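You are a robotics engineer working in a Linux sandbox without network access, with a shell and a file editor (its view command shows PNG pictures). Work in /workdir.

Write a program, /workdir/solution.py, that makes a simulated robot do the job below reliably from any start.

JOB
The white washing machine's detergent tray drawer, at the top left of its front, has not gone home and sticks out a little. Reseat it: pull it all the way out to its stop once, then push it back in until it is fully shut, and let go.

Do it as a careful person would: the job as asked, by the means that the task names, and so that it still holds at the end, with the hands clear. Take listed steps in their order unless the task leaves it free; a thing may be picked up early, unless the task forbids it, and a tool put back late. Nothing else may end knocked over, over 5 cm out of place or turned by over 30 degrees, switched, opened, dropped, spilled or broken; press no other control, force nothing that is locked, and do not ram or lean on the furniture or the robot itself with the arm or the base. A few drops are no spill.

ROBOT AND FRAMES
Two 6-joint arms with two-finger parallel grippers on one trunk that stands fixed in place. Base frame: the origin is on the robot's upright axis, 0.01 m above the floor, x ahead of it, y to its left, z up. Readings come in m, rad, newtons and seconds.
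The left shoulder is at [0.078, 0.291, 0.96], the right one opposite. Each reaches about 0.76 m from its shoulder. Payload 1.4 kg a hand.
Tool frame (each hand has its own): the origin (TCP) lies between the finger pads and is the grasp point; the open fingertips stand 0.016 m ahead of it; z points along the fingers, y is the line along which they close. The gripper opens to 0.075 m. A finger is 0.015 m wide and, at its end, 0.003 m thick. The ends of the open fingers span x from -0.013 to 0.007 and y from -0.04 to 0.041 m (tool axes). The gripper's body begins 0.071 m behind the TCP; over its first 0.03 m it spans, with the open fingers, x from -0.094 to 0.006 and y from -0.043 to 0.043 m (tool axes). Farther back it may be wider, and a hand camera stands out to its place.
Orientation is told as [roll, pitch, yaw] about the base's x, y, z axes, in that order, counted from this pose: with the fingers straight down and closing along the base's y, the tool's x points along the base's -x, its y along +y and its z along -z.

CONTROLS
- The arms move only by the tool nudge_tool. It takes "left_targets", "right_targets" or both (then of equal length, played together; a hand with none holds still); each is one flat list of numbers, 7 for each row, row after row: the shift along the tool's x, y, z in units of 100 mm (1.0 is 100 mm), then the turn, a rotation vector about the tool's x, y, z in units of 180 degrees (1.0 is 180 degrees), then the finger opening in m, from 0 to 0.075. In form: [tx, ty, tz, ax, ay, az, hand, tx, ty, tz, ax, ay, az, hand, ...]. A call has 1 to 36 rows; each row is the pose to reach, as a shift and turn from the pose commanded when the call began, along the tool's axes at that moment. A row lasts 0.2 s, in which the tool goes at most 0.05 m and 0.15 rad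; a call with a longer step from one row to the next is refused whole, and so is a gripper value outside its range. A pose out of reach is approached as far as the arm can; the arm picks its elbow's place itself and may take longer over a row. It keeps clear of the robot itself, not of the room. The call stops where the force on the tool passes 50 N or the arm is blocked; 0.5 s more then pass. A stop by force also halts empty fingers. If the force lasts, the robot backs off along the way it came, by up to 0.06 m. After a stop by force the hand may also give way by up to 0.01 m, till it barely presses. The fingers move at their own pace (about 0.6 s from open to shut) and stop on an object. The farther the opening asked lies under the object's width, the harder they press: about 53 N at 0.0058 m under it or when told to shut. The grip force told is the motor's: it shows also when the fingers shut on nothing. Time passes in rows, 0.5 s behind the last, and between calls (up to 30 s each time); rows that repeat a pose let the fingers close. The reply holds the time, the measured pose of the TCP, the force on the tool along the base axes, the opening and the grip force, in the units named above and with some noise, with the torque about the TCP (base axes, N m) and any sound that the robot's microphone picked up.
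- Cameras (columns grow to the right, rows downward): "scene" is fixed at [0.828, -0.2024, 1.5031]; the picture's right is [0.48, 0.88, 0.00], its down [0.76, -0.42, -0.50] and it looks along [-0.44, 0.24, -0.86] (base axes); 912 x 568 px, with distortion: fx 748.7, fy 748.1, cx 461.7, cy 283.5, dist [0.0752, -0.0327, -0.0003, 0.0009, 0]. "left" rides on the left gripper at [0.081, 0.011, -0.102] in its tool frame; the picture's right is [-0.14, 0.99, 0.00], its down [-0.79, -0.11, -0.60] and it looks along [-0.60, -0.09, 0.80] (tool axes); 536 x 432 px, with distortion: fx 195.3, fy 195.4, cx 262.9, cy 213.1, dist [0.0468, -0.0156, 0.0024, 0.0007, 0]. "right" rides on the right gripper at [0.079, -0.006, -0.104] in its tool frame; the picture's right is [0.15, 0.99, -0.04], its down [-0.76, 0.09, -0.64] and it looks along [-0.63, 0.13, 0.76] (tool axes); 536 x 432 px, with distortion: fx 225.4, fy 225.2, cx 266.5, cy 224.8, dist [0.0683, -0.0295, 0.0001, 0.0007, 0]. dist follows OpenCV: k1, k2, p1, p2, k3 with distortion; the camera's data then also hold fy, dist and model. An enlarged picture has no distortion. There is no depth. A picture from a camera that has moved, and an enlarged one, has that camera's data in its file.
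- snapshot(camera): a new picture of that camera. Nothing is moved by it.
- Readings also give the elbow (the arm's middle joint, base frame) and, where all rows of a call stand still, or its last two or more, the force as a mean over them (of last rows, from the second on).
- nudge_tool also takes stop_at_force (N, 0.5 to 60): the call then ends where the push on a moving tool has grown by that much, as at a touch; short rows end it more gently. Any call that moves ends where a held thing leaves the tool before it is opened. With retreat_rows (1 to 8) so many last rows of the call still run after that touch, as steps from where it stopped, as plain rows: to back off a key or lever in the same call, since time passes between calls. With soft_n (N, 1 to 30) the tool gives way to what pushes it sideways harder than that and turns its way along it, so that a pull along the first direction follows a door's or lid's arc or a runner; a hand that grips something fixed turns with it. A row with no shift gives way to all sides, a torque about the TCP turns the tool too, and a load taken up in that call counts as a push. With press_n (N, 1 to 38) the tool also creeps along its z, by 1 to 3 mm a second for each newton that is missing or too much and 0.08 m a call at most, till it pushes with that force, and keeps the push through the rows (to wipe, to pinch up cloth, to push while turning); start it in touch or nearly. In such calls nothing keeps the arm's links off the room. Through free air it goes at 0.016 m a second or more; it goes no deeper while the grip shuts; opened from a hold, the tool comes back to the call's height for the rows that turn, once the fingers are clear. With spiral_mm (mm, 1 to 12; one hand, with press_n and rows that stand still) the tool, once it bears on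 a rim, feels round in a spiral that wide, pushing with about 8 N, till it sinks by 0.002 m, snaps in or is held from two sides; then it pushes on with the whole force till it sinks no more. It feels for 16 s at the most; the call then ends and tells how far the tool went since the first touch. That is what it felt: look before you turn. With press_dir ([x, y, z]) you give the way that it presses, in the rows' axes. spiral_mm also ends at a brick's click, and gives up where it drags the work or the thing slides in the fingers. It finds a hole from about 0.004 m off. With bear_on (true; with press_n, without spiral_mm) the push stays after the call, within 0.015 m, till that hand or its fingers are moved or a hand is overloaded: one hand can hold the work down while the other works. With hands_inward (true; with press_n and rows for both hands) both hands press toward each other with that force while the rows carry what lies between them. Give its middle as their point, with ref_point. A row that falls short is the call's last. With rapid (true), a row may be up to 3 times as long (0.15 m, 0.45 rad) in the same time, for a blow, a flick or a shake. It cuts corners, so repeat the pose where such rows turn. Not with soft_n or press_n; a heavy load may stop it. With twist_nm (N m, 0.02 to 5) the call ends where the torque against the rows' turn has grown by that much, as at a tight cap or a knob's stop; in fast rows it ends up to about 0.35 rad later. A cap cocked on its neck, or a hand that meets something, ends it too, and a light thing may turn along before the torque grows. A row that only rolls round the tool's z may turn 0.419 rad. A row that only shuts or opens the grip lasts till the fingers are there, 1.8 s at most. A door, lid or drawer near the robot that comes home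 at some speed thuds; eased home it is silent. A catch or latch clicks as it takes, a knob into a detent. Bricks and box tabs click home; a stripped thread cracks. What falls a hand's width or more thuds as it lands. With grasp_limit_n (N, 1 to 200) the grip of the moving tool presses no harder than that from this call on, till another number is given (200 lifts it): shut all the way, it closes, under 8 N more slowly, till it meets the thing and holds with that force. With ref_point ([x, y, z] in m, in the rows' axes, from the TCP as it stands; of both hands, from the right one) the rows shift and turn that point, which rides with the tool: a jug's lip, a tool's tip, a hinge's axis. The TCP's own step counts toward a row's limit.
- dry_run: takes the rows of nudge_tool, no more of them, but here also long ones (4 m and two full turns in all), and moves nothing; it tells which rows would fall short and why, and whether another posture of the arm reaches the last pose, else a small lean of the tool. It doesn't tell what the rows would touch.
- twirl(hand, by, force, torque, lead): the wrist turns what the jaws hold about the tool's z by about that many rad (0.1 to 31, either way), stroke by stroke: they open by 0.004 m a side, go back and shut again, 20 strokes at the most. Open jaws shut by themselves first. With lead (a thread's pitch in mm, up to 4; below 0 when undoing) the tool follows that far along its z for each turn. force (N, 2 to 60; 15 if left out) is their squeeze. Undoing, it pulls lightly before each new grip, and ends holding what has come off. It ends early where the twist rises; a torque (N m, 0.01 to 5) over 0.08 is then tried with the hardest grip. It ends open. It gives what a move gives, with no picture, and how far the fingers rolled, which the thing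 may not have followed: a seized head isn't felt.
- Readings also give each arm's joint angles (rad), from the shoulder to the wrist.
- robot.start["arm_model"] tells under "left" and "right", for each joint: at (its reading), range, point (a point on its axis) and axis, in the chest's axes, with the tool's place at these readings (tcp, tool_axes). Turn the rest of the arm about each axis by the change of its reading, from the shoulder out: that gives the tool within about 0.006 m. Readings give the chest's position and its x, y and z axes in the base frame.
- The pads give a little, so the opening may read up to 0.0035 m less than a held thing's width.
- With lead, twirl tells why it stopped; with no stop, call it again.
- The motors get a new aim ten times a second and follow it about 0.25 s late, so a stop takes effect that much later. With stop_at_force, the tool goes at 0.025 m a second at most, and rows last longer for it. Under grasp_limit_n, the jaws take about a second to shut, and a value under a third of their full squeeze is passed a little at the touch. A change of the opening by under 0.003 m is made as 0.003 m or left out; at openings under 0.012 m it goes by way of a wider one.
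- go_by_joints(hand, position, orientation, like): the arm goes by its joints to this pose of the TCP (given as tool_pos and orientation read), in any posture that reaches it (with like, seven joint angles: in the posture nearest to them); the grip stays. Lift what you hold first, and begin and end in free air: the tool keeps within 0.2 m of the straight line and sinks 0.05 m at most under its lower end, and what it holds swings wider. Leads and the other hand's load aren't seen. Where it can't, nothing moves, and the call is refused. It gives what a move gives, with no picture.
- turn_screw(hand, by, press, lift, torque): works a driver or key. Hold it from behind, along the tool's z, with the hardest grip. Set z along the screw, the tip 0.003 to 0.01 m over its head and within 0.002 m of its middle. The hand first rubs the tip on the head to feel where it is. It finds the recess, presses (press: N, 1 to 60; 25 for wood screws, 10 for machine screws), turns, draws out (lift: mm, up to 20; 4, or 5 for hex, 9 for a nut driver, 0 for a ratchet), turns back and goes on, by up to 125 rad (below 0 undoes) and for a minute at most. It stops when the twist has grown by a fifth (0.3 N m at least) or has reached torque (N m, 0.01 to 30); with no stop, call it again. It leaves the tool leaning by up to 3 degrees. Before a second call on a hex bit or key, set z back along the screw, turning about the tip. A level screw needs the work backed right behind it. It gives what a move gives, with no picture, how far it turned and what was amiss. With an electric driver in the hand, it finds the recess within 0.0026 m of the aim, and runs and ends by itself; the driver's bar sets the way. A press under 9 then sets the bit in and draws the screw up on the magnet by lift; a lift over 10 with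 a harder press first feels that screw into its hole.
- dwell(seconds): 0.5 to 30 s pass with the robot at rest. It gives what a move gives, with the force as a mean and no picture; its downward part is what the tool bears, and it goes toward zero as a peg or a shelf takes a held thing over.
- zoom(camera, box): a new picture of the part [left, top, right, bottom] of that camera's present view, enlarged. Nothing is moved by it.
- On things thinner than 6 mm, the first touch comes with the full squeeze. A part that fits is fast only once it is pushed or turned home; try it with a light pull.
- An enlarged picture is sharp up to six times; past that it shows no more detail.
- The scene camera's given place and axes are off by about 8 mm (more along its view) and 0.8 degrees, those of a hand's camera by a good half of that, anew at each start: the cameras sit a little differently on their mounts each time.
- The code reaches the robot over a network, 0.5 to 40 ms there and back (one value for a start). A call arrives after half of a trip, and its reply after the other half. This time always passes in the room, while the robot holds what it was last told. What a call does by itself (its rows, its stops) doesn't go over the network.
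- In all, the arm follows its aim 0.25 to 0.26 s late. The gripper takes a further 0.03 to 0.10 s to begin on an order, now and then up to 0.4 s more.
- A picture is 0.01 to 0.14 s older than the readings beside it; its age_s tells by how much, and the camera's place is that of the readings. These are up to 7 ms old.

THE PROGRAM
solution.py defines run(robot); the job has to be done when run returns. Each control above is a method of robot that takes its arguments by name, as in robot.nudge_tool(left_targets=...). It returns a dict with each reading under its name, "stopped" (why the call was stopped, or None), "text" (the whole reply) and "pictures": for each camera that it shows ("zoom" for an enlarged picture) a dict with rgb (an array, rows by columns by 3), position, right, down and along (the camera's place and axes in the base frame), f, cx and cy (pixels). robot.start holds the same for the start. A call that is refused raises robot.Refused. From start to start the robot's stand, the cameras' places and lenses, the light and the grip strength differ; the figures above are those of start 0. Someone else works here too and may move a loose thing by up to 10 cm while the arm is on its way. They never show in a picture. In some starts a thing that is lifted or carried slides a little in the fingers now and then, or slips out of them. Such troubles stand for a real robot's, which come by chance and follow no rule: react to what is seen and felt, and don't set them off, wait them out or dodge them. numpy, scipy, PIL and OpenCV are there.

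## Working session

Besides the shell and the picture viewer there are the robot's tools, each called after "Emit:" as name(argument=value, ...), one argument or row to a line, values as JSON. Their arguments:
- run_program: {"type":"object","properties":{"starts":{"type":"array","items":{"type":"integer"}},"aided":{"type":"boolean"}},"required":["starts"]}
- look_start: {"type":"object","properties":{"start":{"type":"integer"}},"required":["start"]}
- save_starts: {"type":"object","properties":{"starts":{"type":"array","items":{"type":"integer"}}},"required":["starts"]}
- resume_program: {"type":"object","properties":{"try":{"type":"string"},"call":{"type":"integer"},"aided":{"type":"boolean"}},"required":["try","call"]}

Start 0 reads:
t: 0.0
left_tool_pos: [0.3716, 0.134, 0.9291]
left_orientation: [0.005, -0.009, -0.003]
left_wrist_force: [-0.6, 0.7, -0.1]
left_moment: [-0.01, -0.05, -0.01]
left_finger_gap: 0.075
left_grip_force: 0.0
left_joint angles: [0.44, 0.473, 0.0, 1.44, 1.223, 1.578, 0.436]
left_elbow: [0.187, 0.2401, 1.195]
right_tool_pos: [0.3459, -0.1844, 0.9415]
right_orientation: [0.0, 0.014, 0.0]
right_wrist_force: [-0.2, -1.4, 0.0]
right_moment: [-0.01, -0.02, -0.01]
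right_finger_gap: 0.075
right_grip_force: 0.0
right_joint angles: [0.335, 0.318, 0.0, 1.611, 1.225, 1.566, 0.335]
right_elbow: [0.157, -0.266, 1.2108]
chest position: [-0.0001, -0.0, 0.96]
chest axes: [[1.0, -0.0004, 0.0], [0.0004, 1.0, 0.0], [0.0, 0.0, 1.0]]
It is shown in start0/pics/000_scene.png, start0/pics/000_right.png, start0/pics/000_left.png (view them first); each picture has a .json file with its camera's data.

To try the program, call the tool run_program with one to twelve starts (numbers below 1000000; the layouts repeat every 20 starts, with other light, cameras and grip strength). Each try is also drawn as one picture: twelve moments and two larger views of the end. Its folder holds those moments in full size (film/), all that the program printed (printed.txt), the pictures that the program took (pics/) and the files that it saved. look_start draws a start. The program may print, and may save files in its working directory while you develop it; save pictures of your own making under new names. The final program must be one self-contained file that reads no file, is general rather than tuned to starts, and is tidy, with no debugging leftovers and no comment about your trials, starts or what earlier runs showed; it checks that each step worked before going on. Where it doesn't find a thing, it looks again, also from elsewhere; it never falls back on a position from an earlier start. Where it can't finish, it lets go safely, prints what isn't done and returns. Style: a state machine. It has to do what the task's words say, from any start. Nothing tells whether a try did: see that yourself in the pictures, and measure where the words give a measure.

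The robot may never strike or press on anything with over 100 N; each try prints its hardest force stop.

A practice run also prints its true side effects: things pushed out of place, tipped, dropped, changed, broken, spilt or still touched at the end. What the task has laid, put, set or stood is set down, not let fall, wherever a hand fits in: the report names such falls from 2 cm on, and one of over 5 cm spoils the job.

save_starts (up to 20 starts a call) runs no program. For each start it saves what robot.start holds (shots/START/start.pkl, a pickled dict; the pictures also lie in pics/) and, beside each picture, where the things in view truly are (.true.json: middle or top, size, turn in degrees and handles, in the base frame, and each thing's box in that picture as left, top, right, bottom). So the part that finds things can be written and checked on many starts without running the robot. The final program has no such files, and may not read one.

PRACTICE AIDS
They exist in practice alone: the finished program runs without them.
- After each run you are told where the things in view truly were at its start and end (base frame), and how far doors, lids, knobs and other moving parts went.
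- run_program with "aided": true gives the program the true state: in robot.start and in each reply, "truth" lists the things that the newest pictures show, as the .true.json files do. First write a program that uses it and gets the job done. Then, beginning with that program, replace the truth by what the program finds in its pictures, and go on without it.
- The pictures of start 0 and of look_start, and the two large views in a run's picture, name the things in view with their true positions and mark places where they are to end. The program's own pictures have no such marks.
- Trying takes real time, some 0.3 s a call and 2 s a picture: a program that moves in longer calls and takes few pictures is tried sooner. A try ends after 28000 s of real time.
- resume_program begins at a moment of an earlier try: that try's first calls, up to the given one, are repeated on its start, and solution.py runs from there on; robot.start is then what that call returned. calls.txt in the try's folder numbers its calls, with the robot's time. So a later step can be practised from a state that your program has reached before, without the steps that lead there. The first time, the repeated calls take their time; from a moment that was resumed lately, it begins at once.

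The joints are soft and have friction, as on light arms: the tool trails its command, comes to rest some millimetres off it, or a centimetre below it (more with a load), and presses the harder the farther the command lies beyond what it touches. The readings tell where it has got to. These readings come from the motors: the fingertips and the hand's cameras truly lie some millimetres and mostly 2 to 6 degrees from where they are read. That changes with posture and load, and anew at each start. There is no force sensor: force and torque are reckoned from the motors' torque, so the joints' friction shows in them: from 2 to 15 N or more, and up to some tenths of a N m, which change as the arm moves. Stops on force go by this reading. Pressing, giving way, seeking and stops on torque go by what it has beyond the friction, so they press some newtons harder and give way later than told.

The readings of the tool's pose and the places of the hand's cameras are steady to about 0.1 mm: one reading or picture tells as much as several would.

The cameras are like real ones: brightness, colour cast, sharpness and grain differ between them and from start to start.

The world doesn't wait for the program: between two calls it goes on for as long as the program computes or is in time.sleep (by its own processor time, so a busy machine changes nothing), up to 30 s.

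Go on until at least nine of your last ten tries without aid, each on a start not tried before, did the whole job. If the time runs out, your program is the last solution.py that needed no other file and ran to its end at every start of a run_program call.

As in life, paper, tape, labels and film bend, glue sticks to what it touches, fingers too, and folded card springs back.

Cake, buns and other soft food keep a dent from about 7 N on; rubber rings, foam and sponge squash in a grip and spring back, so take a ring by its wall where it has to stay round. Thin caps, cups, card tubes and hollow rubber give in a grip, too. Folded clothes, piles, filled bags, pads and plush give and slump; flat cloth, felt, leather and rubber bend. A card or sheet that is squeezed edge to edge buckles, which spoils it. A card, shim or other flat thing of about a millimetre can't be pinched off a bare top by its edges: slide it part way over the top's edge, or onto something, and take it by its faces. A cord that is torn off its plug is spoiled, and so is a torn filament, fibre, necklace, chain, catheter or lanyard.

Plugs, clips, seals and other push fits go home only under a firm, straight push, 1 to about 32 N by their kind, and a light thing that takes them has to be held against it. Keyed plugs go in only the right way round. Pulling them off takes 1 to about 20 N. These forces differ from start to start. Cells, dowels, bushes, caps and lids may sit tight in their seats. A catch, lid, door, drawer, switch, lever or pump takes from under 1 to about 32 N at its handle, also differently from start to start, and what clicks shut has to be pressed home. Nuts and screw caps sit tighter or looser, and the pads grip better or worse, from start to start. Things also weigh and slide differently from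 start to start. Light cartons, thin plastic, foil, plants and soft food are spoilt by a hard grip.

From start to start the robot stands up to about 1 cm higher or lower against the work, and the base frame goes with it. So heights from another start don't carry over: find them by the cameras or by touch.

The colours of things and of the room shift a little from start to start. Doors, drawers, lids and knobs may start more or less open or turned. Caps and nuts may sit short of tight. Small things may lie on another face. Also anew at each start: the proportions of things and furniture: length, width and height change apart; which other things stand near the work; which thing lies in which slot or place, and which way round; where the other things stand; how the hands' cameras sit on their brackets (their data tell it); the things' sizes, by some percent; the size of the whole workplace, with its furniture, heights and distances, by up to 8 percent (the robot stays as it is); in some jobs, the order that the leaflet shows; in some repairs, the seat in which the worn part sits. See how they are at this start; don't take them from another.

```bash
cd /workdir; ls -laR . | head -50; cat start0/pics/*.json; nproc; python3 -V; pip list 2>/dev/null | head -50
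```

```text
.:
total 16
drwxr-xr-x  4 agent agent 4096 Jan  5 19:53 .
drwxr-xr-x 22 root  root  4096 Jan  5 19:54 ..
drwxr-xr-x  2 agent agent 4096 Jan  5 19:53 pics
drwxr-xr-x  3 agent agent 4096 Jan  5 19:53 start0

./pics:
total 8
drwxr-xr-x 2 agent agent 4096 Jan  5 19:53 .
drwxr-xr-x 4 agent agent 4096 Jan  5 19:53 ..

./start0:
total 12
drwxr-xr-x 3 agent agent 4096 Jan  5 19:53 .
drwxr-xr-x 4 agent agent 4096 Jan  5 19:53 ..
drwxr-xr-x 2 agent agent 4096 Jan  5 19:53 pics

./start0/pics:
total 1168
drwxr-xr-x 2 agent agent   4096 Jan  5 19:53 .
drwxr-xr-x 3 agent agent   4096 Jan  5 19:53 ..
-rw-r--r-- 1 agent agent    274 Jan  1  1970 000_left.json
-rw-r--r-- 1 agent agent 326850 Jan  1  1970 000_left.png
-rw-r--r-- 1 agent agent    272 Jan  1  1970 000_right.json
-rw-r--r-- 1 agent agent 279253 Jan  1  1970 000_right.png
-rw-r--r-- 1 agent agent    275 Jan  1  1970 000_scene.json
-rw-r--r-- 1 agent agent 564073 Jan  1  1970 000_scene.png
{"position": [0.2897, 0.1464, 1.031], "right": [0.1468, 0.9891, 0.0028], "down": [0.784, -0.118, 0.6095], "along": [0.6032, -0.0873, -0.7928], "f": 195.3, "cx": 262.9, "cy": 213.1, "fy": 195.4, "dist": [0.0468, -0.0156, 0.0024, 0.0007, 0], "model": "radial", "age_s": 0.031}{"position": [0.2698, -0.1899, 1.046], "right": [-0.1479, 0.988, 0.0445], "down": [0.768, 0.0864, 0.6345], "along": [0.623, 0.128, -0.7716], "f": 225.4, "cx": 266.5, "cy": 224.8, "fy": 225.2, "dist": [0.0683, -0.0295, 0.0001, 0.0007, 0], "model": "radial", "age_s": 0.029}{"position": [0.828, -0.2024, 1.5031], "right": [0.4841, 0.875, 0.0], "down": [0.7559, -0.4182, -0.5038], "along": [-0.4408, 0.2439, -0.8638], "f": 748.7, "cx": 461.7, "cy": 283.5, "fy": 748.1, "dist": [0.0752, -0.0327, -0.0003, 0.0009, 0], "model": "radial", "age_s": 0.015}2
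Python 3.13.15
```

View /workdir/start0/pics/000_scene.png

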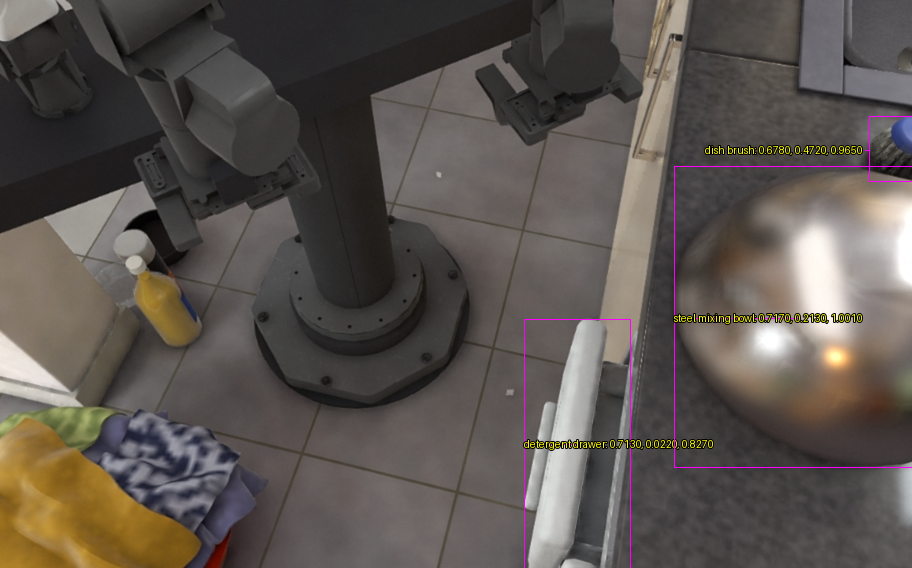

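View /workdir/start0/pics/000_left.png

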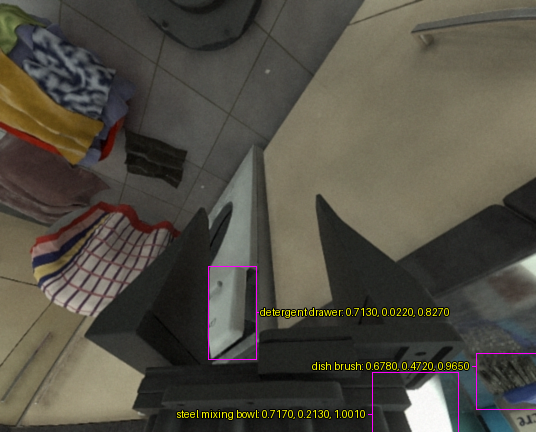

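View /workdir/start0/pics/000_right.png

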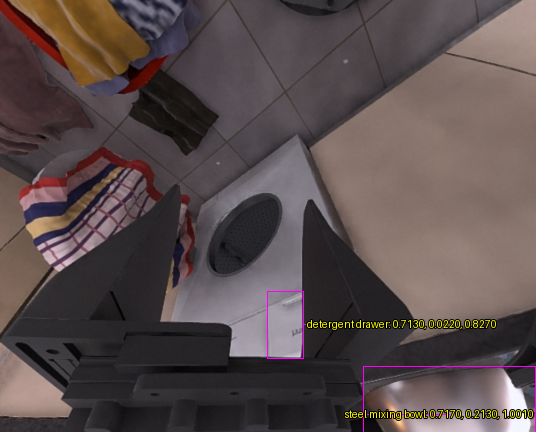

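Emit:
save_starts(
  starts=[0,1,2,3,4,5,6,7,8,9,10,11,12,13,14,15,16,17,18,19],
)

```text
shots/0: start.pkl, pics/000_scene.true.json, pics/000_right.true.json, pics/000_left.true.json
shots/1: start.pkl, pics/000_scene.true.json, pics/000_right.true.json, pics/000_left.true.json
shots/2: start.pkl, pics/000_scene.true.json, pics/000_right.true.json, pics/000_left.true.json
shots/3: start.pkl, pics/000_scene.true.json, pics/000_right.true.json, pics/000_left.true.json
shots/4: start.pkl, 
shots/5: start.pkl, 
shots/6: start.pkl, pics/000_scene.true.json, pics/000_right.true.json, pics/000_left.true.json
shots/7: start.pkl, pics/000_scene.true.json, pics/000_right.true.json, pics/000_left.true.json
shots/8: start.pkl, pics/000_scene.true.json, pics/000_right.true.json, pics/000_left.true.json
shots/9: start.pkl, pics/000_scene.true.json, pics/000_right.true.json, pics/000_left.true.json
shots/10: start.pkl, pics/000_scene.true.json, pics/000_right.true.json, pics/000_left.true.json
shots/11: start.pkl, pics/000_scene.true.json, pics/000_right.true.json, pics/000_left.true.json
shots/12: start.pkl, pics/000_scene.true.json, pics/000_right.true.json, pics/000_left.true.json
shots/13: start.pkl, pics/000_scene.true.json, pics/000_right.true.json, pics/000_left.true.json
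shots/14: start.pkl, pics/000_scene.true.json, pics/000_right.true.json, pics/000_left.true.json
shots/15: start.pkl, pics/000_scene.true.json, pics/000_right.true.json, pics/000_left.true.json
shots/16: start.pkl, pics/000_scene.true.json, pics/000_right.true.json, pics/000_left.true.json
shots/17: start.pkl, pics/000_scene.true.json, pics/000_right.true.json, pics/000_left.true.json
shots/18: start.pkl, pics/000_scene.true.json, pics/000_right.true.json, pics/000_left.true.json
shots/19: start.pkl, pics/000_scene.true.json, pics/000_right.true.json, pics/000_left.true.json
```

Emit:
look_start(
  start=1,
)

```text
t: 0.0
left_tool_pos: [0.3311, 0.0541, 0.8716]
left_orientation: [0.0, -0.012, -0.003]
left_wrist_force: [-0.5, -1.1, 0.9]
left_moment: [0.0, -0.02, 0.01]
left_finger_gap: 0.0749
left_grip_force: 0.2
left_joint angles: [0.667, 0.541, 0.0, 1.567, 1.023, 1.578, 0.663]
left_elbow: [0.1832, 0.2028, 1.186]
right_tool_pos: [0.4071, -0.2833, 0.8451]
right_orientation: [0.009, 0.0, 0.0]
right_wrist_force: [0.0, 0.2, 0.6]
right_moment: [0.0, 0.01, -0.03]
right_finger_gap: 0.0749
right_grip_force: 0.1
right_joint angles: [0.04, 0.557, 0.0, 1.656, 0.929, 1.562, 0.04]
right_elbow: [0.2192, -0.294, 1.184]
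chest position: [-0.0001, 0.0, 0.9601]
chest axes: [[1.0, -0.0001, 0.0], [0.0001, 1.0, 0.0], [0.0, 0.0, 1.0]]
pictures: runs/002_start1/pics/000_scene.png, runs/002_start1/pics/000_right.png, runs/002_start1/pics/000_left.png
```

```bash
cd /workdir; ls -R shots/0 shots/4; cat shots/0/pics/*.true.json; echo; python3 -c "
import pickle
s=pickle.load(open('shots/0/start.pkl','rb'))
for k,v in s.items():
    if k=='pictures':
        for c,p in v.items(): print(c,{a:(b if a!='rgb' else b.shape) for a,b in p.items()})
    else: print(k,v)
s=pickle.load(open('shots/4/start.pkl','rb'))
print(s.keys()); print(s.get('text'))
"
```

```text
shots/0:
pics
start.pkl

shots/0/pics:
000_left.json
000_left.png
000_left.true.json
000_right.json
000_right.png
000_right.true.json
000_scene.json
000_scene.png
000_scene.true.json

shots/4:
pics
start.pkl

shots/4/pics:
000_left.json
000_left.png
000_right.json
000_right.png
000_scene.json
000_scene.png
{"time_s": 0.0, "things": [{"name": "detergent drawer", "centre": [0.713, 0.022, 0.827], "handles": [[0.669, -0.023, 0.792]], "moves": "slides", "axis": [-0.68, -0.74, 0.0], "now": 0.0216, "shut_open": [0.0, 0.162], "box": [208, 266, 256, 359]}, {"name": "steel mixing bowl", "centre": [0.717, 0.213, 1.001], "size": [0.254, 0.242, 0.114], "yaw": -143.0, "tilt": 180, "foot_top_z": [0.944, 1.058], "box": [372, 372, 458, 452]}, {"name": "dish brush", "centre": [0.678, 0.472, 0.965], "size": [0.269, 0.054, 0.042], "yaw": -123.0, "tilt": 0, "foot_top_z": [0.944, 0.987], "handles": [[0.715, 0.532, 0.958]], "box": [476, 353, 552, 409]}]}{"time_s": 0.0, "things": [{"name": "detergent drawer", "centre": [0.713, 0.022, 0.827], "handles": [[0.669, -0.023, 0.792]], "moves": "slides", "axis": [-0.68, -0.74, 0.0], "now": 0.0216, "shut_open": [0.0, 0.162],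 "box": [267, 291, 303, 358]}, {"name": "steel mixing bowl", "centre": [0.717, 0.213, 1.001], "size": [0.254, 0.242, 0.114], "yaw": -143.0, "tilt": 180, "foot_top_z": [0.944, 1.058], "box": [363, 366, 535, 462]}, {"name": "dish brush", "centre": [0.678, 0.472, 0.965], "size": [0.269, 0.054, 0.042], "yaw": -123.0, "tilt": 0, "foot_top_z": [0.944, 0.987], "handles": [[0.715, 0.532, 0.958]]}]}{"time_s": 0.0, "things": [{"name": "detergent drawer", "centre": [0.713, 0.022, 0.827], "handles": [[0.669, -0.023, 0.792]], "moves": "slides", "axis": [-0.68, -0.74, 0.0], "now": 0.0216, "shut_open": [0.0, 0.162], "box": [524, 319, 630, 570]}, {"name": "steel mixing bowl", "centre": [0.717, 0.213, 1.001], "size": [0.254, 0.242, 0.114], "yaw": -143.0, "tilt": 180, "foot_top_z": [0.944, 1.058], "box": [674, 166, 926, 467]}, {"name": "dish brush", "centre": [0.678, 0.472, 0.965], "size": [0.269, 0.054, 0.042], "yaw": -123.0, "tilt": 0, "foot_top_z": [0.944, 0.987], "handles": [[0.715, 0.532, 0.958]], "box": [869, 116, 926, 181]}]}
stopped None
text t: 0.0
left_tool_pos: [0.3716, 0.134, 0.9291]
left_orientation: [0.005, -0.009, -0.003]
left_wrist_force: [-0.6, 0.7, -0.1]
left_moment: [-0.01, -0.05, -0.01]
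left_finger_gap: 0.075
left_grip_force: 0.0
left_joint angles: [0.44, 0.473, 0.0, 1.44, 1.223, 1.578, 0.436]
left_elbow: [0.187, 0.2401, 1.195]
right_tool_pos: [0.3459, -0.1844, 0.9415]
right_orientation: [0.0, 0.014, 0.0]
right_wrist_force: [-0.2, -1.4, 0.0]
right_moment: [-0.01, -0.02, -0.01]
right_finger_gap: 0.075
right_grip_force: 0.0
right_joint angles: [0.335, 0.318, 0.0, 1.611, 1.225, 1.566, 0.335]
right_elbow: [0.157, -0.266, 1.2108]
chest position: [-0.0001, -0.0, 0.96]
chest axes: [[1.0, -0.0004, 0.0], [0.0004, 1.0, 0.0], [0.0, 0.0, 1.0]]
t 0.0
left_tool_pos [0.3716, 0.134, 0.9291]
left_orientation [0.005, -0.009, -0.003]
left_wrist_force [-0.6, 0.7, -0.1]
left_moment [-0.01, -0.05, -0.01]
left_finger_gap 0.075
left_grip_force 0.0
left_joint angles [0.44, 0.473, 0.0, 1.44, 1.223, 1.578, 0.436]
left_elbow [0.187, 0.2401, 1.195]
right_tool_pos [0.3459, -0.1844, 0.9415]
right_orientation [0.0, 0.014, 0.0]
right_wrist_force [-0.2, -1.4, 0.0]
right_moment [-0.01, -0.02, -0.01]
right_finger_gap 0.075
right_grip_force 0.0
right_joint angles [0.335, 0.318, 0.0, 1.611, 1.225, 1.566, 0.335]
right_elbow [0.157, -0.266, 1.2108]
chest position [-0.0001, -0.0, 0.96]
chest axes [[1.0, -0.0004, 0.0], [0.0004, 1.0, 0.0], [0.0, 0.0, 1.0]]
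scene {'position': array([ 0.828 , -0.2024,  1.5031]), 'right': array([0.4841, 0.875 , 0.    ]), 'down': array([ 0.7559, -0.4182, -0.5038]), 'along': array([-0.4408,  0.2439, -0.8638]), 'f': 748.7, 'cx': 461.7, 'cy': 283.5, 'fy': 748.1, 'dist': array([ 0.0752, -0.0327, -0.0003,  0.0009,  0.    ]), 'model': 'radial', 'age_s': 0.015, 'rgb': (568, 912, 3)}
right {'position': array([ 0.2698, -0.1899,  1.046 ]), 'right': array([-0.1479,  0.988 ,  0.0445]), 'down': array([0.768 , 0.0864, 0.6345]), 'along': array([ 0.623 ,  0.128 , -0.7716]), 'f': 225.4, 'cx': 266.5, 'cy': 224.8, 'fy': 225.2, 'dist': array([ 0.0683, -0.0295,  0.0001,  0.0007,  0.    ]), 'model': 'radial', 'age_s': 0.029, 'rgb': (432, 536, 3)}
left {'position': array([0.2897, 0.1464, 1.031 ]), 'right': array([0.1468, 0.9891, 0.0028]), 'down': array([ 0.784 , -0.118 ,  0.6095]), 'along': array([ 0.6032, -0.0873, -0.7928]), 'f': 195.3, 'cx': 262.9, 'cy': 213.1, 'fy': 195.4, 'dist': array([ 0.0468, -0.0156,  0.0024,  0.0007,  0.    ]), 'model': 'radial', 'age_s': 0.031, 'rgb': (432, 536, 3)}
arm_model {'left': {'at': [0.43965, 0.47298, 0.0, 1.4392, 1.22417, 1.57865, 0.43598], 'range': [[-2.58309, 3.01942], [-1.53589, 2.05949], [0.0, 0.0], [0.03491, 3.05433], [-1.53589, 1.53589], [0.03491, 3.10669], [-2.05949, 2.05949]], 'point': [[0.06, 0.3, -0.0409], [0.0781, 0.2915, 0.0], [0.0781, 0.2915, 0.0], [0.1869, 0.2403, 0.235], [0.414, 0.1335, 0.2095], [0.4501, 0.1165, 0.1357], [0.4146, 0.1335, 0.1002]], 'axis': [[0.0, 0.0, -1.0], [0.4256, 0.9049, 0.0], [0.0, 0.0, 0.0], [0.4256, 0.9049, 0.0], [0.4256, 0.9049, 0.0], [0.9049, -0.4256, 0.0051], [-0.008, -0.0049, 1.0]], 'slides': [False, False, False, False, False, False, False], 'tcp': [0.3717, 0.1343, -0.0311], 'tool_axes': [[-1.0, 0.0036, -0.0079], [0.0036, 1.0, 0.0049], [0.008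, 0.0049, -1.0]]}, 'right': {'at': [0.3351, 0.3173, 0.0, 1.61146, 1.2254, 1.56591, 0.33458], 'range': [[-2.58309, 3.01942], [-1.53589, 2.05949], [0.0, 0.0], [0.03491, 3.05433], [-1.53589, 1.53589], [0.03491, 3.10669], [-2.05949, 2.05949]], 'point': [[0.06, -0.3, -0.0409], [0.0789, -0.2934, 0.0], [0.0789, -0.2934, 0.0], [0.1567, -0.2663, 0.2508], [0.3932, -0.1839, 0.2212], [0.4297, -0.1713, 0.1467], [0.3919, -0.1842, 0.1119]], 'axis': [[0.0, 0.0, 1.0], [-0.3289, 0.9444, 0.0], [0.0, 0.0, 0.0], [-0.3289, 0.9444, 0.0], [-0.3289, 0.9444, 0.0], [-0.9443, -0.3288, 0.0125], [-0.0135, 0.0005, -0.9999]], 'slides': [False, False, False, False, False, False, False], 'tcp': [0.3461, -0.1842, -0.0185], 'tool_axes': [[-0.9999, -0.0005, 0.0135], [-0.0005, 1.0, 0.0005], [-0.0135, 0.0005, -0.9999]]}}
dict_keys(['stopped', 'text', 't', 'left_tool_pos', 'left_orientation', 'left_wrist_force', 'left_moment', 'left_finger_gap', 'left_grip_force', 'left_joint angles', 'left_elbow', 'right_tool_pos', 'right_orientation', 'right_wrist_force', 'right_moment', 'right_finger_gap', 'right_grip_force', 'right_joint angles', 'right_elbow', 'chest position', 'chest axes', 'pictures', 'arm_model'])
t: 0.0
left_tool_pos: [0.3856, 0.0854, 0.8458]
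left_orientation: [0.004, -0.007, -0.004]
left_wrist_force: [0.2, 0.6, 0.5]
left_moment: [0.0, -0.02, 0.02]
left_finger_gap: 0.0749
left_grip_force: 0.0
left_joint angles: [0.529, 0.682, 0.0, 1.443, 1.011, 1.576, 0.525]
left_elbow: [0.221, 0.2058, 1.1649]
right_tool_pos: [0.4402, -0.33, 0.8644]
right_orientation: [0.007, 0.0, 0.008]
right_wrist_force: [-0.4, -0.5, 0.3]
right_moment: [0.0, -0.02, -0.03]
right_finger_gap: 0.0749
right_grip_force: 0.1
right_joint angles: [-0.072, 0.656, 0.0, 1.412, 1.073, 1.564, -0.082]
right_elbow: [0.241, -0.3131, 1.1689]
chest position: [0.0002, -0.0, 0.9599]
chest axes: [[1.0, -0.0001, 0.0], [0.0001, 1.0, 0.0], [0.0, 0.0, 1.0]]
```

```bash
cd /workdir; cat > mont.py <<'E'
import sys,cv2,numpy as np
def mont(files,out,cols,w,labels=None):
    ims=[]
    for i,f in enumerate(files):
        im=cv2.imread(f) if isinstance(f,str) else f
        if im is None: im=np.zeros((432,536,3),np.uint8)
        h=int(im.shape[0]*w/im.shape[1]); im=cv2.resize(im,(w,h),interpolation=cv2.INTER_AREA)
        if labels: cv2.putText(im,str(labels[i]),(5,20),0,0.6,(0,255,255),2)
        ims.append(im)
    H=max(i.shape[0] for i in ims)
    ims=[np.pad(i,((0,H-i.shape[0]),(0,0),(0,0))) for i in ims]
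    while len(ims)%cols: ims.append(np.zeros_like(ims[0]))
    cv2.imwrite(out,np.vstack([np.hstack(ims[i:i+cols]) for i in range(0,len(ims),cols)]))
E
python3 -c "
from mont import *
mont([f'shots/{i}/pics/000_scene.png' for i in range(20)],'m_scene.png',4,480,list(range(20)))
mont([f'shots/{i}/pics/000_left.png' for i in range(20)],'m_left.png',5,380,list(range(20)))
mont([f'shots/{i}/pics/000_right.png' for i in range(20)],'m_right.png',5,380,list(range(20)))
"
```

```text
(no output)
```

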